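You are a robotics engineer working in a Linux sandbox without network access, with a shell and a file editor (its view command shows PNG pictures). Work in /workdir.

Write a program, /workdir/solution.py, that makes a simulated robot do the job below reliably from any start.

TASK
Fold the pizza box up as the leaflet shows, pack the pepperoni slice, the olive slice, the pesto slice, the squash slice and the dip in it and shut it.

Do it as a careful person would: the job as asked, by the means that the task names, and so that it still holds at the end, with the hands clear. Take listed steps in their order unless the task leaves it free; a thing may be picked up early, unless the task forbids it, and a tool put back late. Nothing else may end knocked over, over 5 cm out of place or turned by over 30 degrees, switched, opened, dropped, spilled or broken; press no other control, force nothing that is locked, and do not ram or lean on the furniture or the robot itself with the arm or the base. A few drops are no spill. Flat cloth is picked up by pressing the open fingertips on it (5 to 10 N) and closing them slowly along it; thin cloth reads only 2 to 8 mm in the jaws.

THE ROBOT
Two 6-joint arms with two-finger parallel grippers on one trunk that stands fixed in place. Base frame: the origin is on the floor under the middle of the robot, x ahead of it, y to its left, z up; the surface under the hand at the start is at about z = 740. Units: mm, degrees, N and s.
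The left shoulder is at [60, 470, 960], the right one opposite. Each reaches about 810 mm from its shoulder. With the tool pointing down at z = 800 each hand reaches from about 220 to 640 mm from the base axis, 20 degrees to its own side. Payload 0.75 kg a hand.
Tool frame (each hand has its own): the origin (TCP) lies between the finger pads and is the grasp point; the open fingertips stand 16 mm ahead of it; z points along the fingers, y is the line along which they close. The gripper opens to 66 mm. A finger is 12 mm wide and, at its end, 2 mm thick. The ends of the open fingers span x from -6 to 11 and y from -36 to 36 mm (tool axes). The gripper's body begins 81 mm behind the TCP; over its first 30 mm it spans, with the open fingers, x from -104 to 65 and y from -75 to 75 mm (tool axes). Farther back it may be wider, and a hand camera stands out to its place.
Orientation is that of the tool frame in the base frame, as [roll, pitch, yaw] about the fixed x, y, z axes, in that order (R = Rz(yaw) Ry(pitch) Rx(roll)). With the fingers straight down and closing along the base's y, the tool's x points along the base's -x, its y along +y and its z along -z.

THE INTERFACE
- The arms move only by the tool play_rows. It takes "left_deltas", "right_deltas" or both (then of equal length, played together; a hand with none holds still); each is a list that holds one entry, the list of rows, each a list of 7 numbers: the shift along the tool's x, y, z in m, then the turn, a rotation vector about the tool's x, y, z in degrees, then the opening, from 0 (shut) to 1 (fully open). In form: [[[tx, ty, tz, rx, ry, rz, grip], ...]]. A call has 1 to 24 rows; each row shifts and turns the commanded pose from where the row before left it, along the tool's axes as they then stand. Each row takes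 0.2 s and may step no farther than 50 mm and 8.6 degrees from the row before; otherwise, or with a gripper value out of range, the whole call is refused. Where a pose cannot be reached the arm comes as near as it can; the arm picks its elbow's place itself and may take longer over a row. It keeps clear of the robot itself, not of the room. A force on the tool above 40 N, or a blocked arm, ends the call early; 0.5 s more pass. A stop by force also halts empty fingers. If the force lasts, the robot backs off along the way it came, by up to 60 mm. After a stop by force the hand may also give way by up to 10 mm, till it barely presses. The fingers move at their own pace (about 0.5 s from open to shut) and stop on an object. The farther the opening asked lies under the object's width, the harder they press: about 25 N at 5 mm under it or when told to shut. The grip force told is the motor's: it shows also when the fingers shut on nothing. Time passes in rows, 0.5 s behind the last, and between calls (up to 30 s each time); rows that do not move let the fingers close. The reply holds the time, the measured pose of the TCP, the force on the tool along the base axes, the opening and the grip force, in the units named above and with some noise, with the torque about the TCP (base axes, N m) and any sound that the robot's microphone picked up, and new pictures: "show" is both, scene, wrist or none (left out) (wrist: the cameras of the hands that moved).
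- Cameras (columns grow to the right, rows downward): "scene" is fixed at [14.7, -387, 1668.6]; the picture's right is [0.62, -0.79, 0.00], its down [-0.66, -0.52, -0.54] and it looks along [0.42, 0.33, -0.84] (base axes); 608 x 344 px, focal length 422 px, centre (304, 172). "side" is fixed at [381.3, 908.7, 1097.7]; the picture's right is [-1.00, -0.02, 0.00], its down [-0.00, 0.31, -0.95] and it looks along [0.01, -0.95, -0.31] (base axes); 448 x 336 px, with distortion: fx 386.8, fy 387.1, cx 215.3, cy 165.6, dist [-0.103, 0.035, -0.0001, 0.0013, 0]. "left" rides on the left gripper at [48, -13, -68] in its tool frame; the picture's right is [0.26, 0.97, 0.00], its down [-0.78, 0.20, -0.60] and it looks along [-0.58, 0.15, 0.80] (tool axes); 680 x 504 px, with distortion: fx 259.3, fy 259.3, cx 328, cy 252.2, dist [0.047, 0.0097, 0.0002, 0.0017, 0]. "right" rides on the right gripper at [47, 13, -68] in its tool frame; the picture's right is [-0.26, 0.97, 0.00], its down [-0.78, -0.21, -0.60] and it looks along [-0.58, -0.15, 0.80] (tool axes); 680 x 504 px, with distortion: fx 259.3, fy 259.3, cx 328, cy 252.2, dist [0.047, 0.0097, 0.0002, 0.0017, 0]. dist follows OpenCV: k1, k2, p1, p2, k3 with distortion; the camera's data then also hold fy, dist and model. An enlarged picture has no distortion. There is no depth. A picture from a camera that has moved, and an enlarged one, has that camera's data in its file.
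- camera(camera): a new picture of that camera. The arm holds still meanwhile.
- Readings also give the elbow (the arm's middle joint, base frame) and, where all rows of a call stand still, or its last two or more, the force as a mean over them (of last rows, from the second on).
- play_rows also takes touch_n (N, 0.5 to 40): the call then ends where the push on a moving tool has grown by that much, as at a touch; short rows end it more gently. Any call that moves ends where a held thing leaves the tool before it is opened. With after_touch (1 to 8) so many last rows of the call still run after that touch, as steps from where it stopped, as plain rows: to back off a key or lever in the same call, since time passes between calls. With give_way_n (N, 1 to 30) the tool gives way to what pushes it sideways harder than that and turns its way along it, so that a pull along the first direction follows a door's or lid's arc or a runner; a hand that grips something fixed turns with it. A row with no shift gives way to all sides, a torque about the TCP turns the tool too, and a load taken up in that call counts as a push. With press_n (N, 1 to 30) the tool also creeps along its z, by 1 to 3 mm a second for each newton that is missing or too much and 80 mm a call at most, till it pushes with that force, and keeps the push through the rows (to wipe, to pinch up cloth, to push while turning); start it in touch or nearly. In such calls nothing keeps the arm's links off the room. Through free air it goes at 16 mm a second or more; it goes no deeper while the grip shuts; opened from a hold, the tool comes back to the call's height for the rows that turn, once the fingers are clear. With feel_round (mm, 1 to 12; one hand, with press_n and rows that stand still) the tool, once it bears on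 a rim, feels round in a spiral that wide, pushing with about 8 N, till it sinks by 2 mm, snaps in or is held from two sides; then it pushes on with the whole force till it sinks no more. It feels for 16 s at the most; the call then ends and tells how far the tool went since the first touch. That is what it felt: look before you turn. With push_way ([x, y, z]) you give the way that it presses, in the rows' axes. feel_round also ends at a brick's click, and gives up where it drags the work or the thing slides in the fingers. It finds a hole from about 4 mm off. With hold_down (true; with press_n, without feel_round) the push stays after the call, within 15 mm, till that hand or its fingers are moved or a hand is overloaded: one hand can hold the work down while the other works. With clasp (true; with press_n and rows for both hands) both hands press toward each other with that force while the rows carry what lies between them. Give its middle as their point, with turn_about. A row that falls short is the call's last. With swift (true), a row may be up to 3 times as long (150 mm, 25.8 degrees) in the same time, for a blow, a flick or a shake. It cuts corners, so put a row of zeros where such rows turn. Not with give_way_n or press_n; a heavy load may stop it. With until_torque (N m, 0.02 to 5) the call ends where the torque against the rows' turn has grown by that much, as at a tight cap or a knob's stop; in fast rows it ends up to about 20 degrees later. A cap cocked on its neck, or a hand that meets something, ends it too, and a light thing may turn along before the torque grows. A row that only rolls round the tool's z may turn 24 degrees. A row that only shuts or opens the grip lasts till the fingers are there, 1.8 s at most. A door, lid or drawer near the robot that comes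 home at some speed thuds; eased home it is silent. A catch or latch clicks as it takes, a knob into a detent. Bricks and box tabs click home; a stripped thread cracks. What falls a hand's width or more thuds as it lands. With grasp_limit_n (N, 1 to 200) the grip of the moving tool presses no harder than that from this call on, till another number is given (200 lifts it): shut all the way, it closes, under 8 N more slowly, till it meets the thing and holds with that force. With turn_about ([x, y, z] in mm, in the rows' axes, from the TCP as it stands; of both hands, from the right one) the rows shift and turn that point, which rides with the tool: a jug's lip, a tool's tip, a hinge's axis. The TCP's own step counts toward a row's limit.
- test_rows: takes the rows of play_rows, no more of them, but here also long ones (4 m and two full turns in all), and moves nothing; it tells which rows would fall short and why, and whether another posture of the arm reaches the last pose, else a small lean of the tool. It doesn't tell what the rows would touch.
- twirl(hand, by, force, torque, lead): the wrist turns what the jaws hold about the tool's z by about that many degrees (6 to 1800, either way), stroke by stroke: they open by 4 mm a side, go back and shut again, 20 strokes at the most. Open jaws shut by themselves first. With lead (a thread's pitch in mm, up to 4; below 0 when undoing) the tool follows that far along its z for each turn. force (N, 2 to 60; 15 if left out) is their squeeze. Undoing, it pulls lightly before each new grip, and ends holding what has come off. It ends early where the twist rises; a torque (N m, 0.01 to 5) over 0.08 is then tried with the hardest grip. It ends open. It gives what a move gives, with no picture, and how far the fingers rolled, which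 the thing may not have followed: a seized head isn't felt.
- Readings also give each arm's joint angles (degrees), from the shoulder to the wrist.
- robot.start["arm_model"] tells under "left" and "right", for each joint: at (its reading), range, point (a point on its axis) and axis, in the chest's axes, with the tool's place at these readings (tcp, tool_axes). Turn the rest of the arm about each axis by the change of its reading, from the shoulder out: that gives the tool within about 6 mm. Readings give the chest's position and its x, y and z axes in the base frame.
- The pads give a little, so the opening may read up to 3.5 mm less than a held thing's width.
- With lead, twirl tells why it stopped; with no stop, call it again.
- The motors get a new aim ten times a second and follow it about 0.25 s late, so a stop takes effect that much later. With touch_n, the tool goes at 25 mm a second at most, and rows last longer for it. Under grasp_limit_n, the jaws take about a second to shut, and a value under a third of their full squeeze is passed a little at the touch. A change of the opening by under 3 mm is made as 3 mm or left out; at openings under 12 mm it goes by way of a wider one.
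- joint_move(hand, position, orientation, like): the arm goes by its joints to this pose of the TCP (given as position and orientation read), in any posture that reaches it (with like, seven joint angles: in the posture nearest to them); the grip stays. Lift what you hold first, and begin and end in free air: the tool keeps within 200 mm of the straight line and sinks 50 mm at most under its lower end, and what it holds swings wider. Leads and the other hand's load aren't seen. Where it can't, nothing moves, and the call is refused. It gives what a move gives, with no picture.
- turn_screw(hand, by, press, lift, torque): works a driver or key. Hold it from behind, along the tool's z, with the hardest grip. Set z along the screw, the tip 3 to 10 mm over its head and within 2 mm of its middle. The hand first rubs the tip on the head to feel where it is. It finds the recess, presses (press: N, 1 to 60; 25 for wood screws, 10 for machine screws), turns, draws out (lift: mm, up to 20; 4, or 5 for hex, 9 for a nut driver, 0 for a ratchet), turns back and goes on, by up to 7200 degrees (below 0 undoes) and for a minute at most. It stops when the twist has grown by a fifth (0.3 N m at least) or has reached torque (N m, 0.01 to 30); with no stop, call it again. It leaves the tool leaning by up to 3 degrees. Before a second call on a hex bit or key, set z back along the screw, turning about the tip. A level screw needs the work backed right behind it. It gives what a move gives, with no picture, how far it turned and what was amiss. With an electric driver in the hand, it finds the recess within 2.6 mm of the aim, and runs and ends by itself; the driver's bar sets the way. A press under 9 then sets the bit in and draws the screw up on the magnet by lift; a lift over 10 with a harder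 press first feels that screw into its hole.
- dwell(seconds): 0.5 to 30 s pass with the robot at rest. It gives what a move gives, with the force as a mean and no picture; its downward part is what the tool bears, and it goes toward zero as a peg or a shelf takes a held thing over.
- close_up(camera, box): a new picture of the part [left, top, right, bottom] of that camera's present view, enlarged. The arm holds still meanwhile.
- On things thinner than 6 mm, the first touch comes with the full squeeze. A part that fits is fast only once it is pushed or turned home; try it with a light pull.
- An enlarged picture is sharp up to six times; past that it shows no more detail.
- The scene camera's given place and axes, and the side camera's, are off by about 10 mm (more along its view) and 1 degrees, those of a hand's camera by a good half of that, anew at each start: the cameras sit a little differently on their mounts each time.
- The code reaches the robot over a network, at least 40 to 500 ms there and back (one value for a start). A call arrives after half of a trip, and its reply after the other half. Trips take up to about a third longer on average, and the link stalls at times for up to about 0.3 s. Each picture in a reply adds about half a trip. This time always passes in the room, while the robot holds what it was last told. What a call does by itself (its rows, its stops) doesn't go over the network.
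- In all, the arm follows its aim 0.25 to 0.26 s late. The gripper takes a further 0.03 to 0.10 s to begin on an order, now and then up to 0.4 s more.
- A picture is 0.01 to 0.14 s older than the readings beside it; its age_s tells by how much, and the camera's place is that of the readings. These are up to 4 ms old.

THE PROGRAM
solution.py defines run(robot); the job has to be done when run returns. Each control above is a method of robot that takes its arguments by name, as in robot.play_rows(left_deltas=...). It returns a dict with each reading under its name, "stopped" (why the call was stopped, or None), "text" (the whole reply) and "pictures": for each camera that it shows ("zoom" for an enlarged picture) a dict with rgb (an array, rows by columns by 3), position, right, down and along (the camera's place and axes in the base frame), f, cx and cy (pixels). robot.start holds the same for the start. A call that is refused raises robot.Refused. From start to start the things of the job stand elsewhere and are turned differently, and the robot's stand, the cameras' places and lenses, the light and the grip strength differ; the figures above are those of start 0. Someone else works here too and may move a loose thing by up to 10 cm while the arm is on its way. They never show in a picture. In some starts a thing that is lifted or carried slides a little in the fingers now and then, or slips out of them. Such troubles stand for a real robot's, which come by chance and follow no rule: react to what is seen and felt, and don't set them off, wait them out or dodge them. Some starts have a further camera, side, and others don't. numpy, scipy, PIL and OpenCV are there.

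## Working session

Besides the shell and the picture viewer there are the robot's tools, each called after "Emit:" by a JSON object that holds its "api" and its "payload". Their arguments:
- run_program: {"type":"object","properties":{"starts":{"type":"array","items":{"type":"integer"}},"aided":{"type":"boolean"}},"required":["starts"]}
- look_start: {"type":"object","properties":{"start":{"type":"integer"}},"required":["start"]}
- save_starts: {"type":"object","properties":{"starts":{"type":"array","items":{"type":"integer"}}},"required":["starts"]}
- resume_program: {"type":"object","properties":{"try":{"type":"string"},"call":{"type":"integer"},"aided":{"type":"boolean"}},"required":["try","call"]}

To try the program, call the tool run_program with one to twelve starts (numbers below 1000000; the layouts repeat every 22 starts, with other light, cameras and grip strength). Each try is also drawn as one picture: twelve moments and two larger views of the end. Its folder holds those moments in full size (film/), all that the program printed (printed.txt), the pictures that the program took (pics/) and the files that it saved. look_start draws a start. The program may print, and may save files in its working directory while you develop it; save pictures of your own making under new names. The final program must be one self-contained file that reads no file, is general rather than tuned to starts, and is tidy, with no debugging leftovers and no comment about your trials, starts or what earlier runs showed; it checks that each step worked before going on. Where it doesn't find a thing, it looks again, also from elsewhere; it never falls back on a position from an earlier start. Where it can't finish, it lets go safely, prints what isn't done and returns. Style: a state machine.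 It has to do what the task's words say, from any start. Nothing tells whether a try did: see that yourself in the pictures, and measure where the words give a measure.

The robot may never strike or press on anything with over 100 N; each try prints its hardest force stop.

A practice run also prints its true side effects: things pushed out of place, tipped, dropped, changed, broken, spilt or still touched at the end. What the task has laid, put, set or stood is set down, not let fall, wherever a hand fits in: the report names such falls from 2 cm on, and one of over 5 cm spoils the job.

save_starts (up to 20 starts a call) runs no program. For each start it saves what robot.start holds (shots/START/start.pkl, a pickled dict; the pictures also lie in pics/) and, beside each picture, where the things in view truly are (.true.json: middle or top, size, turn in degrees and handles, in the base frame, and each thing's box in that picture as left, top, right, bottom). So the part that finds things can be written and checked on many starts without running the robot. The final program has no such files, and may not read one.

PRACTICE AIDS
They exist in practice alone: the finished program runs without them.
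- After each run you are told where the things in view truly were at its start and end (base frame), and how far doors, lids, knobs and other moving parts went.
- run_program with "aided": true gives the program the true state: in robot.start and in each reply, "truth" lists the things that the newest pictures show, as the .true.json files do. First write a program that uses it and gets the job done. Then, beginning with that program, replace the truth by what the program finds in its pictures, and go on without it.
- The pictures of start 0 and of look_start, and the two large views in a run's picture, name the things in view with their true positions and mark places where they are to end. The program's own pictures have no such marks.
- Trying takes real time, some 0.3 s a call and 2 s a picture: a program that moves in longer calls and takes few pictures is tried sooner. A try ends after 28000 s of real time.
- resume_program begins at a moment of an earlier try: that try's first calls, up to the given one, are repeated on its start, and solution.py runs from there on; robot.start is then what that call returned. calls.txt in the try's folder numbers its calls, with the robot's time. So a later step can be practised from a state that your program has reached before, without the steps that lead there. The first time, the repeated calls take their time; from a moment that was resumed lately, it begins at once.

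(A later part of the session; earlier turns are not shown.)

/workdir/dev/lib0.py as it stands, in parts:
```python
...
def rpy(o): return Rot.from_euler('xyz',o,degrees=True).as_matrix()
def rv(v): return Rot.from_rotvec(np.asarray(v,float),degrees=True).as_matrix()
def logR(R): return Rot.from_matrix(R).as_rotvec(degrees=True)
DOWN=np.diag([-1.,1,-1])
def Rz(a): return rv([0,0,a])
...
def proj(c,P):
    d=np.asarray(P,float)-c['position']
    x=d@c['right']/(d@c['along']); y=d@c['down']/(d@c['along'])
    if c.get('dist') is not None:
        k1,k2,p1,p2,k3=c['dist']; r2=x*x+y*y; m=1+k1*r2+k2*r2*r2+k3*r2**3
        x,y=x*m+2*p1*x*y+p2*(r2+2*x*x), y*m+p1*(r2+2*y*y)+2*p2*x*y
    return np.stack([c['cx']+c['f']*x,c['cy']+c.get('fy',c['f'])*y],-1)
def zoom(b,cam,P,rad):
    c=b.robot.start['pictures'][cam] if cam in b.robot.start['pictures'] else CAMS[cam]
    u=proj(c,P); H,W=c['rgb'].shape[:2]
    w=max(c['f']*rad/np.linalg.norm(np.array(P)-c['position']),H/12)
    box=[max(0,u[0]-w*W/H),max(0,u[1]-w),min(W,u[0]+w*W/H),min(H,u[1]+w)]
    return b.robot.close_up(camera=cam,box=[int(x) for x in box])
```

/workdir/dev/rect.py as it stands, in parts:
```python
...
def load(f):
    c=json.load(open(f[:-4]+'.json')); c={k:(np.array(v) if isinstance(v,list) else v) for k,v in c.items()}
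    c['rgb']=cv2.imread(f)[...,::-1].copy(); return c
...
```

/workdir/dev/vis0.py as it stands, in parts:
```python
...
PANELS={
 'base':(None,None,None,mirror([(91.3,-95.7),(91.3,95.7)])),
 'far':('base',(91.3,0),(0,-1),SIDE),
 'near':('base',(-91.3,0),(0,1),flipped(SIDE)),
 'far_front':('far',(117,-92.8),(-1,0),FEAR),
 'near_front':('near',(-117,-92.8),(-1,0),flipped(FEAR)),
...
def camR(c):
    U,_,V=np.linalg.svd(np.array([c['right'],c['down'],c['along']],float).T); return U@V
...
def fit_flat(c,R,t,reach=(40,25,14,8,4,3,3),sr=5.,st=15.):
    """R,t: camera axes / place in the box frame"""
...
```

```bash
cd /workdir/dev; cat > an2.py <<'E'
import sys
exec(open('lib0.py').read()); exec(open('vis0.py').read())
def boxpose(truth):
    A=[];B=[]
    for t in truth:
        m={'pizza box':(0,0),'pizza box left side':(-116.6,0),'pizza box right side':(116.6,0),'pizza box inner wall':(0,-176.8),'pizza box lid':(0,238),'pizza box lid flap':(0,350.5),'pizza box front wall':(0,-121),'pizza box back wall':(0,121)}.get(t['name'])
        if m is not None: A.append(m);B.append(t['centre'][:2])
    A=np.array(A);B=np.array(B);a=A-A.mean(0);b=B-B.mean(0)
    th=np.degrees(np.arctan2((a[:,0]*b[:,1]-a[:,1]*b[:,0]).sum(),(a*b).sum()))
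    return np.append(B.mean(0)-Rz(th)[:2,:2]@A.mean(0),741),th
if __name__=='__main__':
  ims=[]
  for run in sys.argv[1:]:
    D=pickle.load(open(f'../runs/{run}/D.pkl','rb'))
    o,th=boxpose(sum([d['truth'] for h,d in D],[])); B=Rz(th); print(o,th)
    for h,d in D:
        c=d['pictures'][h]; Rc=camR(c); F=fit_flat(c,B.T@Rc,B.T@(c['position']-o))
        p=np.array(d[h+'_position']); R=rpy(d[h+'_orientation'])
        if F is None: print('none'); continue
        E=B@F['R']@Rc.T; cp=B@F['t']+o
        tip=p+R[:,2]*16; tt=cp+E@(tip-c['position'])
        print(h,p,'E',logR(E),'Etool',R.T@logR(E),'dtip',tt-tip,'n',F['n'],'%.2f'%F['rms'],np.sqrt(np.diag(F['cov']))[3:],np.array(d[h+'_joint angles'])[[0,1,3,4,5,6]].round())
        im=c['rgb'].copy()
        for u in F['uv']: cv2.circle(im,(int(u[0]),int(u[1])),2,(0,255,0),-1)
        ims.append(cv2.resize(im,(340,252),interpolation=cv2.INTER_AREA))
  ims=ims[:25]
  cv2.imwrite('/tmp/m.png',np.vstack([np.hstack(ims[i:i+5]) for i in range(0,25,5)])[...,::-1])
E
python3 an2.py 005_start6 005_start8
```

```text
[365.9  37.8 741. ] 1.938141274639614
left [379.2 295.6 836.5] E [ 2.3 -0.1 -5.6] Etool [-2.3  0.   5.6] dtip [ 2.8 -5.7 -0.8] n 61 0.08 [3.5 2.8 0.9] [ 28.  15. 116.   1.  48.  27.]
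left [379.2 297.  832.2] E [ 1.6 -0.3 -6.2] Etool [-0.2  1.6  6.2] dtip [-1.7  0.4 -1.6] n 189 0.10 [0.4 0.1 0.1] [ 28.  16. 116.   1.  47. -63.]
left [381.8 296.  794.1] E [ 1.5 -0.1 -6.3] Etool [-0.   1.4  6.3] dtip [-1.9 -0.2 -1.8] n 165 0.11 [0.4 0.2 0.3] [ 28.  21. 117.   1.  41. -63.]
left [373.8 299.5 822.3] E [ 2.3 -0.8 -6.2] Etool [ 0.8 -2.4  6.2] dtip [ 5.2  0.1 -1.8] n 76 0.09 [1.1 0.7 0.3] [ 28.  17. 117.   1.  47. 117.]Traceback (most recent call last):
  File "/workdir/dev/an2.py", line 24, in <module>
    for u in F['uv']: cv2.circle(im,(int(u[0]),int(u[1])),2,(0,255,0),-1)
                      ~~~~~~~~~~^^^^^^^^^^^^^^^^^^^^^^^^^^^^^^^^^^^^^^^^^
cv2.error: OpenCV(4.12.0) :-1: error: (-5:Bad argument) in function 'circle'
> Overload resolution failed:
>  - Can't parse 'center'. Sequence item with index 0 has a wrong type
>  - Can't parse 'center'. Sequence item with index 0 has a wrong type
```

View /tmp/m.png

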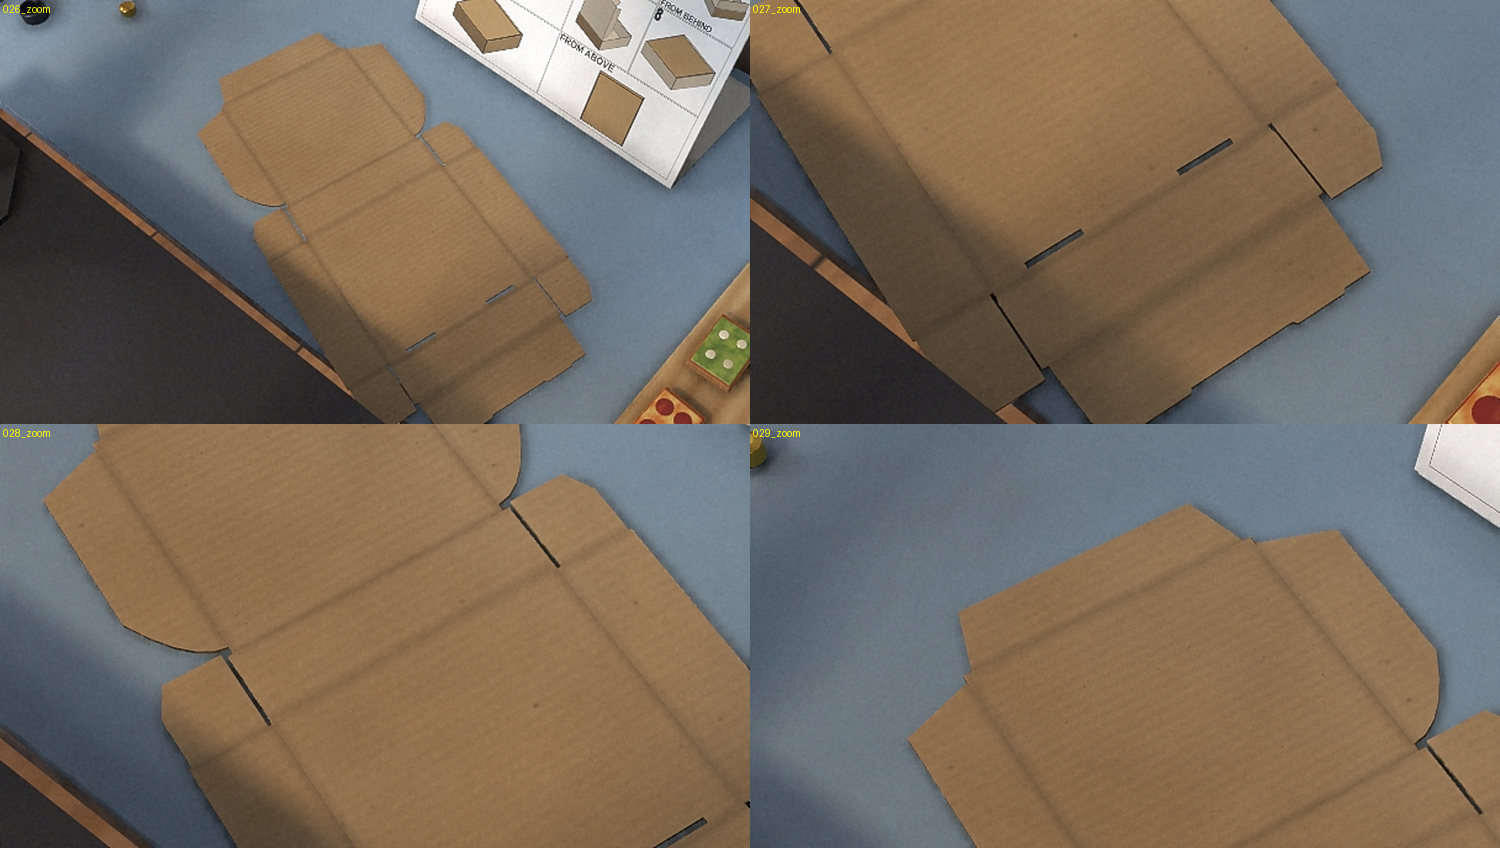

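```bash
cd /workdir/dev; sed -i 's/for u in F\[.uv.\]: cv2/for u in np.clip(F["uv"],-99,999): cv2/' an2.py; python3 an2.py 005_start6 005_start8 | cut -c1-170
```

```text
[365.9  37.8 741. ] 1.938141274639614
left [379.2 295.6 836.5] E [ 2.3 -0.1 -5.6] Etool [-2.3  0.   5.6] dtip [ 2.8 -5.7 -0.8] n 61 0.08 [3.5 2.8 0.9] [ 28.  15. 116.   1.  48.  27.]
left [379.2 297.  832.2] E [ 1.6 -0.3 -6.2] Etool [-0.2  1.6  6.2] dtip [-1.7  0.4 -1.6] n 189 0.10 [0.4 0.1 0.1] [ 28.  16. 116.   1.  47. -63.]
left [381.8 296.  794.1] E [ 1.5 -0.1 -6.3] Etool [-0.   1.4  6.3] dtip [-1.9 -0.2 -1.8] n 165 0.11 [0.4 0.2 0.3] [ 28.  21. 117.   1.  41. -63.]
left [373.8 299.5 822.3] E [ 2.3 -0.8 -6.2] Etool [ 0.8 -2.4  6.2] dtip [ 5.2  0.1 -1.8] n 76 0.09 [1.1 0.7 0.3] [ 28.  17. 117.   1.  47. 117.]
left [377.5 150.9 831.9] E [ 1.9 -1.1 -5.4] Etool [-1.9  1.2  5.4] dtip [-3.9 -2.9  0.1] n 112 0.18 [1.  1.  1.2] [ 45.  29.  94.   1.  57. -15.]
left [377.9 148.2 824.4] E [ 2.1 -2.5 -5.8] Etool [0.1 0.6 6.7] dtip [-10.   -7.3  -2.7] n 103 0.15 [1.1 0.6 0.6] [ 41.  20. 118.  36.  17. -52.]
left [380.9 146.7 835.4] E [ 1.1 -3.8 -5.8] Etool [ 2.1 -1.   6.7] dtip [ -7.6 -12.2  -1.1] n 122 0.09 [2.5 1.3 0.9] [  38.   20.  130.  136.   25. -154.]
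left [376.1 150.2 827.4] E [ 2.5 -2.8 -5.5] Etool [-0.8 -0.4  6.6] dtip [-4.8 -9.7 -0.3] n 93 0.12 [1.7 2.3 2.6] [ 41.  19. 119.  37.  16.  37.]
left [379.  149.6 831.1] E [ 0.9  0.5 -4.8] Etool [-2.   1.1  4.3] dtip [ 0.9 -1.2 -0.6] n 82 0.14 [1.2 0.3 0.1] [ 47.  46.  67.  -5.  92. -12.]
left [380.3  50.8 819.1] E [ 1.4 -1.3 -5.6] Etool [-1.9  0.6  5.5] dtip [-1.7 -1.  -2. ] n 75 0.11 [3.  2.8 2.3] [52. 45. 67.  0. 69. -8.]
left [380.    1.1 820.7] E [ 2.2 -3.  -5.4] Etool [-0.6  0.4  6.5] dtip [-6.6 -5.3 -3.9] n 78 0.10 [1.5 0.8 0.3] [55. 36. 89.  6. 26. -9.]
left [480.6   2.2 831.6] E [ 2.7 -2.8 -5.1] Etool [-0.8  0.3  6.3] dtip [-5.4 -4.4 -3.1] n 61 0.12 [1.6 1.4 2. ] [48. 46. 69.  3. 36. -4.]
left [377.5 -81.  818.3] E [ 2.6 -3.9 -4.6] Etool [-0.2  0.3  6.6] dtip [-8.6 -7.1 -4.6] n 66 0.12 [2.  1.1 0.6] [60. 44. 81. -0. 11.  0.]
left [378.8 146.5 822.8] E [ 1.7 -1.2 -5.5] Etool [-1.9  1.   5.5] dtip [-3.2 -2.7 -0.7] n 111 0.20 [0.9 0.7 0.7] [ 45.  31.  92.   1.  58. -15.]
left [378.8 146.9 823. ] E [ 1.8 -1.3 -5.4] Etool [-2.1  0.9  5.4] dtip [-3.9 -2.7 -0.4] n 60 0.15 [1.1 0.7 0.7] [ 45.  31.  92.   1.  58. -15.]
right [ 379.8 -156.2  828.5] E [-2.7  1.5  1. ] Etool [ 0.1  3.1 -1. ] dtip [-1.9 -8.9 -2. ] n 158 0.13 [0.4 0.1 0.2] [ 45.  29.  94.  -0.  58. -15.]
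right [ 379.3 -152.8  821.7] E [-1.6  1.9  2.5] Etool [-1.9  2.4 -1.8] dtip [-7.9 -1.6 -8.4] n 142 0.11 [0.8 0.1 0.4] [ 41.  20. 118.  34.  17. -50.]
right [ 382.4 -149.6  833.2] E [ 1.  -0.1  2.8] Etool [-2.4 -0.9 -1.5] dtip [-4.2  9.2 -1.6] n 189 0.10 [0.5 0.1 0.3] [  38.   20.  130.  135.   24. -153.]
right [ 379.1 -152.4  827.7] E [-1.   1.1  2.4] Etool [ 1.4  1.6 -1.9] dtip [-4.7  5.6 -5.1] n 89 0.12 [1.2 0.3 0.8] [ 41.  19. 118.  32.  17.  42.]
right [378.8 -52.9 826.9] E [-3.1  0.8  0.6] Etool [ 0.9  3.  -0.6] dtip [-1.7 -9.  -1.6] n 121 0.12 [0.6 0.5 0.7] [53. 43. 69. -0. 68. -7.]
right [380.1  -4.9 814.3] E [-2.9  0.9  1.3] Etool [-0.1  2.9 -1.5] dtip [-3.9 -4.3 -9.1] n 96 0.11 [1.9 1.2 0.5] [55. 37. 89.  5. 27. -9.]
right [480.3  -3.2 827. ] E [-2.6  2.4  1.4] Etool [-0.8  3.5 -1.2] dtip [  1.8  -5.4 -13.6] n 37 0.13 [ 9.8  9.9 12.3] [48. 46. 68.  2. 36. -3.]
right [379.   78.4 812.5] E [-2.9  0.6  1.3] Etool [-0.2  2.8 -1.6] dtip [ -4.6  -3.3 -12.1] n 104 0.08 [2.7 0.5 1. ] [60. 45. 80. -0. 12. -1.]
right [ 379.  -153.2  822. ] E [-2.7  1.6  1.1] Etool [ 0.   3.1 -1.1] dtip [-1.8 -8.9 -1.8] n 155 0.16 [0.5 0.1 0.2] [ 45.  30.  93.  -0.  58. -15.]
right [ 378.  -154.2  822.4] E [-2.8  1.6  1. ] Etool [ 0.   3.2 -0.9] dtip [-1.4 -8.9 -1.9] n 67 0.21 [0.4 0.1 0.5] [ 45.  30.  93.  -0.  58. -15.]
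[355.4  48.7 741. ] 2.520529006583673
left [380.9 296.8 834. ] E [ 3.6 -0.9 -5.6] Etool [-3.6 -0.9  5.6] dtip [ 0.5 -0.1  5.8] n 60 0.12 [3.3 2.9 0.7] [ 28.  16. 116.   1.  48.  27.]
left [380.3 296.9 833. ] E [ 3.3 -0.4 -6. ] Etool [-0.3  3.3  6. ] dtip [3.  4.5 6.2] n 161 0.08 [0.4 0.3 0.5] [ 28.  16. 116.   1.  48. -63.]
left [381.4 296.2 794.3] E [ 3.  -0.2 -6.4] Etool [-0.1  3.   6.4] dtip [1.7 3.1 6.6] n 156 0.11 [0.3 0.1 0.2] [ 28.  21. 117.   1.  41. -63.]
left [375.3 299.  823.7] E [ 4.9 -1.4 -6. ] Etool [ 1.3 -5.   5.9] dtip [ 3.3 -5.4  5.6] n 59 0.10 [2.  1.3 1.1] [ 28.  17. 117.   1.  47. 117.]
left [379.8 149.5 831.4] E [ 3.3 -2.1 -5.1] Etool [-3.5  1.8  5.1] dtip [-0.1  2.8  6.9] n 114 0.20 [0.8 0.8 0.8] [ 45.  29.  93.   1.  57. -15.]
left [377.8 148.2 825. ] E [ 2.8 -2.  -6.4] Etool [0.4 1.6 7.1] dtip [-13.2  -1.5   0.3] n 103 0.14 [1.  0.6 0.6] [ 41.  20. 118.  37.  17. -53.]
left [380.7 145.9 835.2] E [-0.6  1.4 -8.9] Etool [7.8 0.2 4.4] dtip [ 34.  -43.6 -21.8] n 52 0.51 [4.3 2.2 2.4] [  38.   20.  130.  136.   25. -154.]
left [377.6 150.2 829.3] E [ 3.4 -2.5 -5.7] Etool [-1.7 -0.4  6.9] dtip [-14.5  -7.9   3.1] n 85 0.18 [1.7 2.3 2.4] [ 41.  19. 119.  37.  17.  38.]
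left [378.8 148.6 831.9] E [ 2.4 -3.5 -4.6] Etool [-5.8  0.4  2.4] dtip [2.1 2.2 8.7] n 78 0.11 [2.4 0.7 0.4] [ 47.  46.  66.  -4.  92. -12.]
left [380.2  50.9 819.4] E [ 2.8 -2.7 -4.7] Etool [-3.8  1.1  4.6] dtip [1.2 4.  5.5] n 82 0.14 [1.2 2.1 0.5] [52. 45. 67.  0. 69. -8.]
left [380.5   1.3 820.6] E [ 2.7 -3.1 -5.8] Etool [-0.8  0.8  7. ] dtip [-7.8  0.9 -1.1] n 77 0.09 [1.4 0.7 0.3] [ 55.  36.  88.   6.  27. -10.]
left [478.5  -0.  831.3] E [ 3.3 -3.2 -5.1] Etool [-1.4  0.5  6.7] dtip [-8.1  0.5 -0.6] n 62 0.11 [1.4 1.3 1.9] [48. 46. 69.  2. 36. -3.]
left [380.  -78.4 819.3] E [ 2.9 -3.9 -5.2] Etool [0.1 0.6 7.1] dtip [-14.2  -2.1  -4. ] n 65 0.11 [1.9 0.9 0.5] [60. 44. 81.  1. 12. -1.]
left [378.3 148.8 822.7] E [ 3.2 -1.9 -5.1] Etool [-3.3  1.9  5.1] dtip [-0.2  2.4  7.4] n 105 0.16 [0.9 1.  1.2] [ 45.  31.  93.   0.  57. -15.]
left [378.  149.2 822.8] E [ 3.4 -2.  -5. ] Etool [-3.5  2.   5. ] dtip [-0.5  2.3  7.9] n 66 0.16 [1.  0.8 0.8] [ 45.  31.  93.   1.  57. -16.]
right [ 379.7 -152.4  830.8] E [ 0.1  0.5 -2.5] Etool [-0.5  0.2  2.5] dtip [3.  0.3 4.8] n 143 0.15 [0.9 0.2 0.3] [ 45.  29.  93.  -0.  58. -15.]
right [ 379.9 -151.2  822.9] E [ 0.7  1.1 -2.5] Etool [ 0.1 -0.   2.8] dtip [ 1.4 -2.5  6. ] n 117 0.13 [0.9 0.3 1.1] [ 41.  20. 118.  33.  17. -49.]
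right [ 383.2 -149.7  832.9] E [ 1.6  0.8 -2.2] Etool [ 0.7 -0.9  2.6] dtip [ 1.5 -4.5  9.6] n 107 0.17 [1.1 0.2 1.3] [  38.   20.  130.  135.   24. -154.]
right [ 378.3 -152.6  826.4] E [-0.   1.8 -2.5] Etool [0.9 0.1 2.9] dtip [ 2.6 -8.6  4.9] n 72 0.14 [1.7 0.6 2.3] [ 41.  19. 119.  34.  17.  40.]
right [381.7 -53.1 828.5] E [-0.1  0.7 -2.5] Etool [-0.5  0.5  2.5] dtip [3.4 0.5 5.7] n 112 0.13 [0.8 0.5 0.8] [52. 43. 68. -0. 69. -7.]
right [381.   -4.2 815.2] E [ 0.2  1.4 -2.7] Etool [0.1 0.5 3. ] dtip [ 3.1 -3.   6.1] n 91 0.10 [1.8 1.6 2. ] [55. 37. 88.  5. 27. -9.]
right [480.1  -3.2 828.5] E [ 3.3  0.4 -0.6] Etool [-1.8 -2.2  1.7] dtip [4.7 0.4 0.3] n 34 0.15 [ 7.4  9.4 10.8] [48. 46. 68.  2. 36. -3.]
right [378.9  75.1 812.9] E [-0.2  1.  -3.8] Etool [2.  0.7 3.3] dtip [ -5.9 -10.9   9. ] n 92 0.11 [3.1 0.6 1.7] [60. 44. 82.  0. 11. -1.]
right [ 379.8 -152.6  821.9] E [ 0.1  0.4 -2.5] Etool [-0.4  0.1  2.5] dtip [2.8 0.4 4.6] n 143 0.15 [0.8 0.2 0.3] [ 45.  31.  93.  -0.  58. -15.]
right [ 380.2 -152.9  822.3] E [-1.  -3.9 -3.8] Etool [ 3.8 -1.   3.9] dtip [-2.  -0.6 17. ] n 30 0.30 [2.  0.5 1.9] [ 45.  31.  93.  -1.  58. -15.]
```

```bash
cd /workdir/dev; cat > an3.py <<'E'
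import sys
exec(open('an2.py').read().split("if __name__")[0])
from scipy.optimize import least_squares
J=[0,1,3,4,5,6]
def mk(am):
    return np.array(am['at'])[J],np.array(am['point'])[J]+[0,0,960],np.array(am['axis'])[J],np.array(am['tcp'])+[0,0,960],np.array(am['tool_axes']).T
def fk(m,q,all=False):
    at,pt,ax,tcp,Rt=m; R=np.eye(3); t=np.zeros(3); L=[]
    for i in range(6):
        L.append((R@pt[i]+t,R@ax[i]))
        Q=rv(ax[i]/np.linalg.norm(ax[i])*(q[i]-at[i])); t=R@(pt[i]-Q@pt[i])+t; R=R@Q
    return (R@tcp+t,R@Rt,L) if all else (R@tcp+t,R@Rt)
for run in sys.argv[1:]:
    s=pickle.load(open(f'../shots/{run.split("start")[1]}/start.pkl','rb'))
    D=pickle.load(open(f'../runs/{run}/D.pkl','rb'))
    o,th=boxpose(sum([d['truth'] for h,d in D],[])); B=Rz(th)
    for H in('left','right'):
        m=mk(s['arm_model'][H]); obs=[]
        for h,d in D:
            if h!=H: continue
            c=d['pictures'][h]; Rc=camR(c); F=fit_flat(c,B.T@Rc,B.T@(c['position']-o))
            p=np.array(d[h+'_position']); R=rpy(d[h+'_orientation']); q=np.array(d[h+'_joint angles'])[J]
            pf,Rf=fk(m,q)
            if len(obs)<3: print('  fk-read',pf-p,logR(Rf@R.T),'cam',R.T@(c['position']-p))
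            if F['rms']>.25 or F['n']<45: continue
            obs.append((q,F,R.T@(c['position']-p),R.T@Rc,np.linalg.cholesky(np.linalg.inv(F['cov']+np.diag([.05**2]*3+[.3**2]*3))).T))
        for mode in(0,1):
            def res(x,raw=False):
                out=[]
                for q,F,cp,cR,Wt in obs:
                    p,R,L=fk(m,q,True)
                    g=lambda i,P:np.cross(P-L[i][0],[0,0,-1])@L[i][1]/500
                    com=p-R[:,2]*110
                    dq=x[:6]+mode*np.array([0,x[12]*(g(1,com)+g(1,L[4][0]))/2,x[13]*(g(2,com)+g(2,L[4][0]))/2,x[14]*g(3,com)*5,x[15]*g(4,com)*5,0])
                    p,R=fk(m,q+dq)
                    Rc=B.T@R@rv(x[6:9])@cR; t=B.T@(p+R@(cp+x[9:12])-o)
                    e=np.concatenate([logR(Rc@F['R'].T),t-F['t']])
                    out.append(e if raw else Wt@e)
                return np.array(out) if raw else np.concatenate(out+[x/np.array([3]*6+[.6]*3+[3]*3+[1]*4)])
            r=least_squares(res,np.zeros(16),loss='soft_l1'); x=r.x
            print(H,'mode',mode,'cost %.1f'%r.cost,'dq',x[:6],'mount',x[6:9],x[9:12],'sag',x[12:].round(2)); e=res(x,True); print('   rms',np.sqrt((e**2).mean(0)))
E
python3 an3.py 005_start6 005_start8; python3 -c "
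import pickle
s=pickle.load(open('../shots/6/start.pkl','rb'));print(s['arm_model'])"
```

```text
  fk-read [-0.3 -0.2 -0.1] [ 0. -0.  0.] cam [ 48.  -13.3 -68.1]
  fk-read [ 0.5 -0.2  0.1] [-0.  -0.2 -0. ] cam [ 47.1 -13.1 -67.5]
  fk-read [-0.   0.  -0.3] [ 0.  0. -0.] cam [ 46.9 -13.1 -67.7]
left mode 0 cost 47.4 dq [ 0.8  0.6 -0.8 -2.4  0.8 -3.6] mount [ 0.1 -0.3  0.2] [ 0.1 -3.2  1.3] sag [0. 0. 0. 0.]
   rms [0.3 0.3 0.3 2.2 1.7 0.9]
left mode 1 cost 46.9 dq [ 0.8  0.7 -0.9 -2.4  0.8 -3.6] mount [ 0.1 -0.3  0.2] [ 0.1 -3.3  1.1] sag [-0.1  0.2 -0.4  0. ]
   rms [0.3 0.3 0.3 2.2 1.7 0.9]
  fk-read [-0.6  0.2 -0.4] [0.  0.  0.1] cam [ 48.   12.8 -67.7]
  fk-read [-0.  -0.3 -0.3] [-0.1  0.   0.1] cam [ 47.9  12.5 -68. ]
  fk-read [-0.2 -0.2 -0.3] [-0.1  0.   0. ] cam [ 48.   12.4 -68.2]
right mode 0 cost 43.3 dq [ 0.   1.2 -1.3 -1.9  2.3  0.1] mount [-0.7  0.6 -0. ] [ 3.9  1.8 -0.8] sag [0. 0. 0. 0.]
   rms [0.2 0.2 0.2 1.2 0.9 0.9]
right mode 1 cost 38.7 dq [-0.   1.8 -1.5 -2.   2.3  0.1] mount [-0.8  0.6 -0. ] [ 4.1  2.2 -1.4] sag [-0.5 -0.1 -1.1  0. ]
   rms [0.2 0.2 0.2 1.  0.9 0.8]
  fk-read [0.2 0.2 0.1] [-0.  -0.1  0.1] cam [ 48.  -12.3 -67.8]
  fk-read [-0.1  0.3 -0.3] [-0.  0. -0.] cam [ 47.8 -13.2 -67.8]
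  fk-read [ 0.3 -0.5  0.1] [-0.  -0.1  0. ] cam [ 47.9 -13.  -67.9]
left mode 0 cost 81.0 dq [ 1.5  0.9 -1.  -4.8  1.  -1.3] mount [ 0.5 -0.4  0. ] [ 3.9  0.8 -7.3] sag [0. 0. 0. 0.]
   rms [0.5 0.4 0.4 2.4 2.6 1.6]
left mode 1 cost 73.5 dq [ 1.4  1.1 -0.6 -4.8  1.  -1.4] mount [ 0.4 -0.4  0. ] [ 4.1  0.2 -7.6] sag [-0.  -1.2 -0.   0.3]
   rms [0.5 0.4 0.3 2.4 2.5 1.5]
  fk-read [-0.5 -0.  -0.5] [ 0.   0.1 -0. ] cam [ 47.7  13.1 -67.6]
  fk-read [ 0.3 -0.1  0.4] [ 0.1 -0.  -0.1] cam [ 47.5  13.2 -68.1]
  fk-read [0.3 0.4 0.2] [ 0. -0.  0.] cam [ 47.4  12.8 -67.7]
right mode 0 cost 19.4 dq [-0.5  0.2 -0.   0.6  0.6  1.7] mount [ 0.3 -0.5  0. ] [-4.1 -0.3 -6.3] sag [0. 0. 0. 0.]
   rms [0.3 0.3 0.5 4.  1.2 2.1]
right mode 1 cost 18.7 dq [-0.5  0.3  0.   0.6  0.6  1.6] mount [ 0.3 -0.5  0. ] [-3.9 -0.3 -6.6] sag [-0.  -0.2  0.5 -0.1]
   rms [0.3 0.2 0.5 4.1 1.1 2.2]
{'left': {'at': [64.81, 49.96, 0.0, 14.34, 0.03, 116.71, 64.46], 'range': [[-175.0, 175.0], [-104.0, 70.0], [0.0, 0.0], [2.0, 178.0], [-175.0, 175.0], [-105.0, 126.0], [-175.0, 175.0]], 'point': [[60.0, 470.0, -48.1], [60.0, 470.0, 0.0], [60.0, 470.0, 0.0], [174.1, 227.5, 147.4], [250.8, 64.4, 234.1], [289.2, -17.1, 277.5], [288.3, -15.5, 172.8]], 'axis': [[0.0, 0.0, -1.0], [0.9049, 0.4257, 0.0], [0.0, 0.0, 0.0], [0.9049, 0.4257, 0.0], [-0.3836, 0.8154, -0.4336], [0.905, 0.4255, -0.0005], [0.0079, -0.0158, 0.9998]], 'slides': [False, False, False, False, False, False, False], 'tcp': [287.6, -14.0, 77.8], 'tool_axes': [[-1.0, 0.0053, 0.0072], [0.0055, 0.9999, 0.0157], [-0.0071, 0.0158, -0.9999]]}, 'right': {'at': [17.53, -26.37, 0.0, 126.15, 0.05, 80.85, 17.38], 'range': [[-175.0, 175.0], [-104.0, 70.0], [0.0, 0.0], [2.0, 178.0], [-175.0, 175.0], [-105.0, 126.0], [-175.0, 175.0]], 'point': [[60.0, -470.0, -48.0],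 [60.0, -470.0, 0.0], [60.0, -470.0, 0.0], [-16.2, -494.1, 295.2], [171.8, -434.7, 261.2], [265.7, -405.0, 244.2], [264.6, -405.3, 139.5]], 'axis': [[0.0, 0.0, 1.0], [-0.3012, 0.9536, 0.0], [0.0, 0.0, 0.0], [-0.3012, 0.9536, 0.0], [0.9397, 0.2968, -0.17], [-0.301, 0.9536, 0.0009], [-0.0109, -0.0024, -0.9999]], 'slides': [False, False, False, False, False, False, False], 'tcp': [263.7, -405.5, 44.5], 'tool_axes': [[-0.9999, -0.0015, 0.0101], [-0.0016, 1.0, -0.0024], [-0.0101, -0.0024, -0.9999]]}}
```

```bash
cd /workdir/dev
cat > top.py <<'E'
exec(open('lib0.py').read())
ims=[]
X,Y=np.meshgrid(np.arange(800,100,-4.),np.arange(750,-550,-4.),indexing='ij')
for i in range(22):
    s=pickle.load(open(f'../shots/{i}/start.pkl','rb'))
    c=s['pictures']['scene']
    uv=proj(c,np.stack([X,Y,0*X+740],-1)).astype(np.float32)
    im=cv2.remap(c['rgb'],uv[...,0],uv[...,1],cv2.INTER_LINEAR)
    for x in(200,400,600): im[(800-x)//4,::6]=(255,255,0)
    for y in(-400,-200,0,200,400,600): im[::6,(750-y)//4]=(255,255,0)
    cv2.putText(im,str(i),(3,15),0,.5,(0,255,0),1); ims.append(im)
ims+=[ims[0]*0]*2
cv2.imwrite('/tmp/m.png',np.vstack([np.hstack(ims[i:i+4]) for i in range(0,24,4)])[...,::-1])
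E
python3 top.py
```

```text
(no output)
```

View /tmp/m.png

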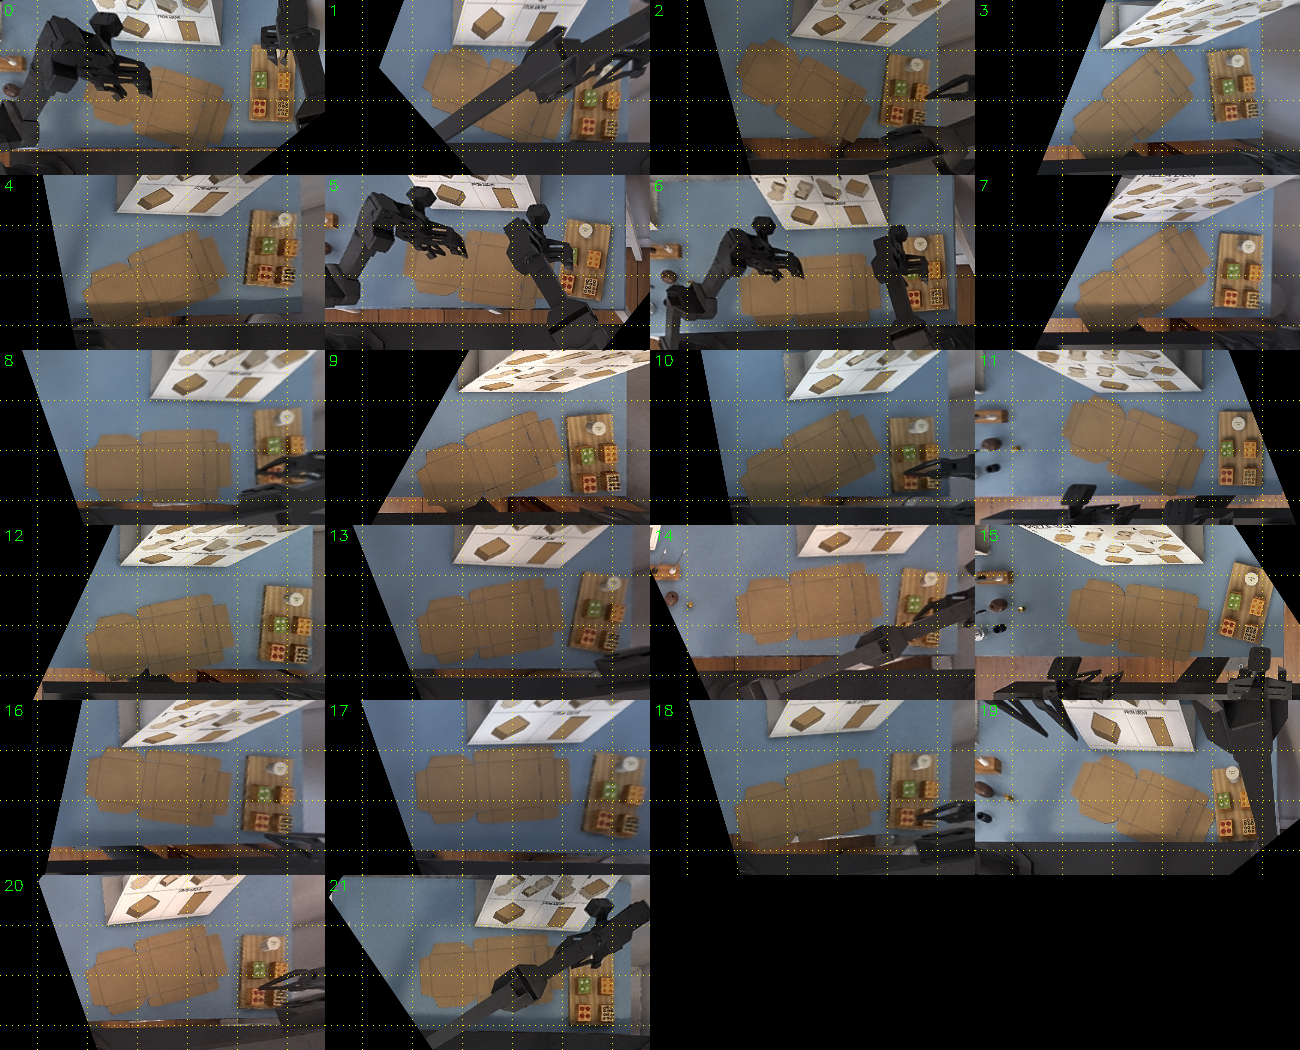

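```bash
cd /workdir/dev; cat > kin.py <<'E'
SIGN={'left':-1.,'right':1.}
TIP=16.
T0=np.array([[0,0,1.],[0,1,0],[-1,0,0]])
def Rx(a):
    c,s=np.cos(np.radians(a)),np.sin(np.radians(a)); return np.array([[1,0,0],[0,c,-s],[0,s,c]])
def Ry(a):
    c,s=np.cos(np.radians(a)),np.sin(np.radians(a)); return np.array([[c,0,s],[0,1,0],[-s,0,c]])
def Rz(a):
    c,s=np.cos(np.radians(a)),np.sin(np.radians(a)); return np.array([[c,-s,0],[s,c,0],[0,0,1]])
def shoulder(h): return np.array([60,-470*SIGN[h],960.])
def chain(h,q):
    s=SIGN[h]; A=Rz(s*q[0]); S=shoulder(h); E=S+A@Ry(q[1])@[60,0,300]; F=A@Ry(q[1]+q[2]-90); W=E+F[:,0]*300
    G=F@Rx(s*q[3]); R=G@Ry(q[4])@Rx(s*q[5])@T0
    return W+R[:,2]*199.7,R,np.array([S,S,E,W,W,W]),np.array([[0,0,s],A[:,1],A[:,1],s*F[:,0],G[:,1],s*R[:,2]])
def FK(h,q): return chain(h,q)[:2]
def IK(h,p,R,like=None):
    s=SIGN[h]; W=p-R[:,2]*199.7-shoulder(h); az=np.degrees(np.arctan2(W[1],W[0])); r=np.hypot(W[0],W[1]); D=np.linalg.norm(W); L=np.hypot(60,300); o=np.degrees(np.arctan2(60,300))
    e=np.degrees(np.arccos(np.clip((D*D-L*L-300**2)/(2*L*300),-1,1)))
    a=np.degrees(np.arctan2(r,W[2])-np.arctan2(300*np.sin(np.radians(e)),L+300*np.cos(np.radians(e))))
    q2,q4=a-o,e+o
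    M=(Rz(az)@Ry(q2+q4-90)).T@R@T0.T
    b=np.degrees(np.arccos(np.clip(M[0,0],-1,1))); x=np.degrees(np.arctan2(M[1,0],-M[2,0])); y=np.degrees(np.arctan2(M[0,1],M[0,2]))
    w=lambda a:(a+180)%360-180
    A=np.array([s*az,q2,q4,s*x,b,s*y]); B=np.array([s*az,q2,q4,w(s*x+180),-b,w(s*y+180)])
    if like is None: return A
    return A if np.abs(A-like)[3:].sum()<=np.abs(B-like)[3:].sum() else B
def gravity(h,q):
    p,R,P,A=chain(h,q); hand=P[3]+R[:,2]*70
    arm=lambda i,X:np.cross(X-P[i],[0,0,-1])@A[i]/1000
    return np.array([0,.8*arm(1,(P[1]+P[2])/2)+.9*arm(1,(P[2]+P[3])/2)+.8*arm(1,hand),.9*arm(2,(P[2]+P[3])/2)+.8*arm(2,hand),.8*arm(3,hand),.8*arm(4,hand),0])*9.81
def aim(az,tilt,spin=0):
    return rv(np.array([np.sin(np.radians(az)),-np.cos(np.radians(az)),0])*tilt)@Rz(spin)@DOWN
E
cat > an4.py <<'E'
exec(open('lib0.py').read()); exec(open('kin.py').read())
np.set_printoptions(precision=2)
L=[([380,300,830],aim(0,0,0)),([380,300,830],aim(0,0,-90)),([380,300,790],aim(0,0,-90)),([380,300,830],aim(0,0,90)),([380,150,830],aim(0,0,-60)),([380,150,830],aim(-60,30,-60)),([380,150,830],aim(-60,50,-60)),([380,150,830],aim(-60,30,30)),([380,150,830],aim(120,25,-60)),([380,50,830],aim(0,0,-60)),([380,0,830],aim(-60,30,-60)),([480,0,830],aim(-50,30,-50)),([380,-80,830],aim(-60,45,-60)),([380,150,830],aim(0,0,-60)),([380,150,830],aim(0,0,-60))]
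L+=[([380,-150,830],aim(0,0,60)),([380,-150,830],aim(60,30,60)),([380,-150,830],aim(60,50,60)),([380,-150,830],aim(60,30,-30)),([380,-50,830],aim(0,0,60)),([380,0,830],aim(60,30,60)),([480,0,830],aim(50,30,50)),([380,80,830],aim(60,45,60)),([380,-150,830],aim(0,0,60))]
for run in('005_start8',):
  D=pickle.load(open(f'../runs/{run}/D.pkl','rb')); qp=np.zeros(6)
  for (h,d),(p,R) in zip(D,L):
    q=np.array(d[h+'_joint angles'])[[0,1,3,4,5,6]]; pm=np.array(d[h+'_position']); Rm=rpy(d[h+'_orientation'])
    qm=IK(h,pm,Rm,q); qc=IK(h,np.array(p,float),R,q)
    print(h[0],'err',np.abs(qm-q).max().round(2),'dq',qm-qc,'mv',(qc-qp).round(),'g',gravity(h,q)[1:5]); qp=qc
E
python3 an4.py
```

```text
l err 0.07 dq [-0.01 -0.37 -0.41  0.95  0.42 -0.54] mv [ 28.  16. 116.  -0.  48.  28.] g [ 5.62  2.76 -0.01  0.  ]
l err 0.07 dq [-0.05 -0.31 -0.27  1.13  0.24 -0.71] mv [  0.   0.   0.   0.   0. -90.] g [ 5.62  2.75 -0.01  0.  ]
l err 0.14 dq [-0.03 -0.49 -0.34  1.27  0.28 -0.89] mv [ 0.  6.  1.  0. -7.  0.] g [ 5.84  2.45 -0.01  0.01]
l err 0.12 dq [-0.04  0.68  0.53  1.3  -0.47 -0.94] mv [  0.  -6.  -1.   0.   7. 180.] g [ 5.63  2.66 -0.01 -0.01]
l err 0.08 dq [-0.23 -0.19  0.02  0.78  0.03 -0.05] mv [  17.   13.  -23.    0.   10. -133.] g [ 7.21  3.1  -0.01  0.  ]
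l err 0.09 dq [-0.06  0.86 -0.25  2.68  0.53 -2.46] mv [ -4. -11.  25.  35. -41. -35.] g [ 5.98  2.71 -0.07  0.16]
l err 0.28 dq [ 0.46 -0.46 -0.33  0.48 -0.14  0.15] mv [  -3.    1.   12.  101.    8. -104.] g [ 5.51  2.24 -0.08 -0.38]
l err 0.13 dq [-0.01 -0.12  0.51  2.15 -0.14 -1.8 ] mv [   3.   -1.  -12. -101.   -8.  194.] g [ 5.91  2.73 -0.06  0.17]
l err 0.21 dq [-0.15 -0.37  0.18  0.86 -0.14 -0.03] mv [  6.  27. -52. -40.  75. -51.] g [ 8.47  3.18  0.04 -0.23]
l err 0.11 dq [-0.21  1.6  -0.85  0.37  0.41 -0.44] mv [  5.  -3.   2.   5. -23.   4.] g [ 8.62  3.4  -0.   -0.01]
l err 0.17 dq [-0.16  1.29 -0.78  0.14  0.82  0.15] mv [  2.  -8.  21.   6. -43.  -2.] g [ 7.94  3.29 -0.02  0.26]
l err 0.08 dq [-0.01 -0.36  0.46  0.62 -0.18 -0.09] mv [ -7.  11. -21.  -4.  10.   6.] g [ 8.9   3.63 -0.01  0.28]
l err 0.39 dq [-0.05  1.16 -0.57 -0.5   0.72  0.89] mv [ 12.  -3.  13.  -1. -25.   2.] g [ 8.57  3.4  -0.    0.38]
l err 0.12 dq [ 0.06  1.05 -0.23  0.54 -0.19  0.07] mv [-15. -13.  11.  -1.  47. -14.] g [ 7.28  3.07 -0.   -0.01]
l err 0.11 dq [-0.03  0.99 -0.14  0.76 -0.16 -0.45] mv [0. 0. 0. 0. 0. 0.] g [ 7.27  3.06 -0.01 -0.01]
r err 0.11 dq [-0.01 -0.21  0.2  -0.46  0.32  0.33] mv [0. 0. 0. 0. 0. 0.] g [ 7.2   3.09  0.   -0.  ]
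r err 0.19 dq [-0.02  1.09 -0.51 -1.73  0.41  1.11] mv [ -4. -11.  25.  35. -41. -35.] g [ 6.    2.71 -0.06  0.17]
r err 0.21 dq [-0.11 -0.3  -0.49 -0.59 -0.68 -0.01] mv [  -3.    1.   12.  101.    8. -104.] g [ 5.53  2.23 -0.08 -0.37]
r err 0.13 dq [-0.02  0.23  0.22 -1.23  0.16  0.87] mv [   3.   -1.  -12. -101.   -8.  194.] g [ 5.93  2.72 -0.06  0.18]
r err 0.07 dq [-0.29  0.18 -0.02 -0.17  0.33  0.17] mv [ 12.  24. -50. -35.  52. -47.] g [ 8.55  3.42  0.   -0.  ]
r err 0.12 dq [-0.17  1.77 -0.76 -1.17  1.02  0.76] mv [  2.  -8.  21.   6. -43.  -2.] g [ 7.95  3.26 -0.02  0.25]
r err 0.1 dq [-0.16 -0.02  0.09 -0.27  0.62  0.08] mv [ -7.  11. -21.  -4.  10.   6.] g [ 8.92  3.62 -0.01  0.27]
r err 0.15 dq [-0.1   1.43 -0.03 -0.69  0.59 -0.06] mv [ 12.  -3.  13.  -1. -25.   2.] g [ 8.55  3.36 -0.    0.37]
r err 0.08 dq [-0.06  1.28 -0.45 -0.43  0.52  0.28] mv [-15. -13.  11.  -1.  47. -14.] g [ 7.28  3.05  0.   -0.01]
```

```bash
cd /workdir/dev; cat > mot.py <<'E'
JI=[0,1,3,4,5,6]
FRIC=np.array([.12,.75,.5,.4,.4,.4]); BIAS={'left':np.array([0,.45,-.1,.7,.15,-.4]),'right':np.array([0,.6,-.2,-.6,.3,.3])}
LOG=[]
class Hand:
    def __init__(s,name,r,zero):
        s.name=name; s.zero=np.array(zero,float); s.read(r)
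        s.cmd=FK(name,s.q); s.qg=s.q.copy(); s.way=np.zeros(6); s.trim=np.zeros(6); s.gap=s.width
        s.goal=s.pose()
    def read(s,r):
        h=s.name; q=np.array(r[h+'_joint angles'])[JI]
        s.q=IK(h,np.array(r[h+'_position']),rpy(r[h+'_orientation']),q); s.width=r[h+'_gripper_width']; s.force=np.array(r[h+'_ft_force']); s.sq=r[h+'_grip_force']
    def pose(s):
        p,R=FK(s.name,s.q+s.zero); return p+R[:,2]*TIP,R
    def row(s,p,R,gap):
        q=IK(s.name,p-R[:,2]*TIP,R,s.qg+s.zero)-s.zero
        d=q-s.qg; s.way=np.clip(s.way+d/.25,-1,1); s.qg=q; s.goal=(p,R); s.gap=gap
        s.qc=q+FRIC*s.way-BIAS[s.name]+s.trim
        P,Q=FK(s.name,s.qc); p0,R0=s.cmd; s.cmd=(P,Q)
        return [*(R0.T@(P-p0)/1000),*logR(R0.T@Q),np.clip(gap/66,0,1)]
class Bot2:
    def __init__(s,robot,zero):
        s.robot=robot; s.r=robot.start; s.H={h:Hand(h,s.r,zero[h]) for h in SIGN}; s.truth={}; s.note(s.r)
    def note(s,r):
        for t in r.get('truth',[]): s.truth[t['name'].replace('pizza box ','')]=t
    def go(s,left=None,right=None,step=25,turn=6,hold=0,**kw):
        T={h:(t if isinstance(t,list) else [t]) for h,t in(('left',left),('right',right)) if t is not None}
        rows={h:[] for h in T}
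        for k in range(max(len(t) for t in T.values())):
            seg={}
            for h,t in T.items():
                w=t[min(k,len(t)-1)]; H=s.H[h]; seg[h]=(H.goal[0],H.goal[1],H.gap,np.array(w[0],float),w[1],w[2] if len(w)>2 else H.gap)
            N=max(max(1,int(np.ceil(np.linalg.norm(a[3]-a[0])/step)),int(np.ceil(np.linalg.norm(logR(a[1].T@a[4]))/turn))) for a in seg.values())
            for h,(p0,R0,g0,p1,R1,g1) in seg.items():
                w=logR(R0.T@R1)
                for i in range(1,N+1): rows[h].append(s.H[h].row(p0+(p1-p0)*i/N,R0@rv(w*i/N),g0+(g1-g0)*i/N))
        for h in rows: rows[h]+=[[0,0,0,0,0,0,rows[h][-1][6]]]*hold
        n=len(rows[h]); show=kw.pop('show',None)
        for k in range(0,n,24):
            s.r=s.robot.play_rows(**{h+'_deltas':[[[float(x) for x in l] for l in v[k:k+24]]] for h,v in rows.items()},**kw,**({'show':show} if show and k+24>=n else {}))
            if s.r['stopped']: print('STOP',s.r['stopped']); break
        for H in s.H.values(): H.read(s.r)
        s.note(s.r)
        for h in T: H=s.H[h]; LOG.append((h,H.qg.copy(),H.qc.copy(),H.q.copy(),H.way.copy(),H.force,s.r['time_s']))
        return s.r
    def settle(s,h,n=2,tol=1.):
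        H=s.H[h]
        for i in range(n):
            if np.linalg.norm(H.pose()[0]-H.goal[0])<tol: break
            e=H.qg-H.q; big=np.abs(e)>.06
            H.trim+=np.where(big&(np.sign(e)*H.way>.5),e,0)+np.where(big&(np.sign(e)*H.way<=.5),0,0); H.way=np.where(big,np.sign(e),H.way)
            s.go(**{h:H.goal})
    def rep(s,h,tag=''):
        H=s.H[h]; p,R=H.pose()
        print(tag,h[0],'t%.0f'%s.r['time_s'],'p',tob(p),'e',p-H.goal[0],'eR',logR(R@H.goal[1].T),'F',H.force,'w',H.width,H.sq,flush=True)
    def look(s,cam,P,rad):
        r=zoom(s,cam,P,rad); s.note(r); return r
    def ang(s):
        return {n:t['now'] for n,t in s.truth.items() if abs(t.get('now',0))>.5},s.truth['pizza box']['centre'],s.truth['pizza box']['yaw'],s.truth['pizza box']['tilt']
BOX=[np.array([355.4,48.7,741]),Rz(2.5)]
def W(u,v,z=0): return BOX[0]+BOX[1]@[u,v,z]
def tob(p): return BOX[1].T@(p-BOX[0])
Z8={'left':[1.5,.9,-1,-4.8,1,-1.3],'right':[-.5,.2,0,.6,.6,1.7]}
E
cat > e3.py <<'E'
def run(robot):
    b=Bot2(robot,Z8); L=b.H['left']; B=BOX[1]
    R0=B@aim(0,0,-90)
    b.go(left=(W(-60,120,150),R0,66))
    b.go(left=(W(-114,60,40),R0,66)); b.rep('left'); b.settle('left'); b.rep('left')
    for z in (10,3,-3,-9,-15):
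        b.go(left=(W(-114,60,z),R0,66),step=8); b.rep('left',z)
    b.look('side',W(-114,60,20),50)
    b.go(left=(W(-114,60,-15),R0,57),hold=2,show='wrist'); b.rep('left','closed')
    b.look('side',W(-114,60,20),50)
    for a in (8,16,30,45):
        Q=B@Ry(a)@B.T; piv=W(-85.5,60,-12); g=57-a/15
        b.go(left=(piv+Q@B@[-g/2,0,0],Q@R0,g),turn=3); b.rep('left',a)
        b.look('side',W(-114,60,20),50); print(b.ang())
    b.go(left=(L.goal[0]+[0,0,60],L.goal[1],66))
    b.look('side',W(-114,60,20),50); print(b.ang())
    pickle.dump(LOG,open('LOG.pkl','wb'))
E
cat lib0.py kin.py mot.py e3.py > ../solution.py
```

```text
(no output)
```

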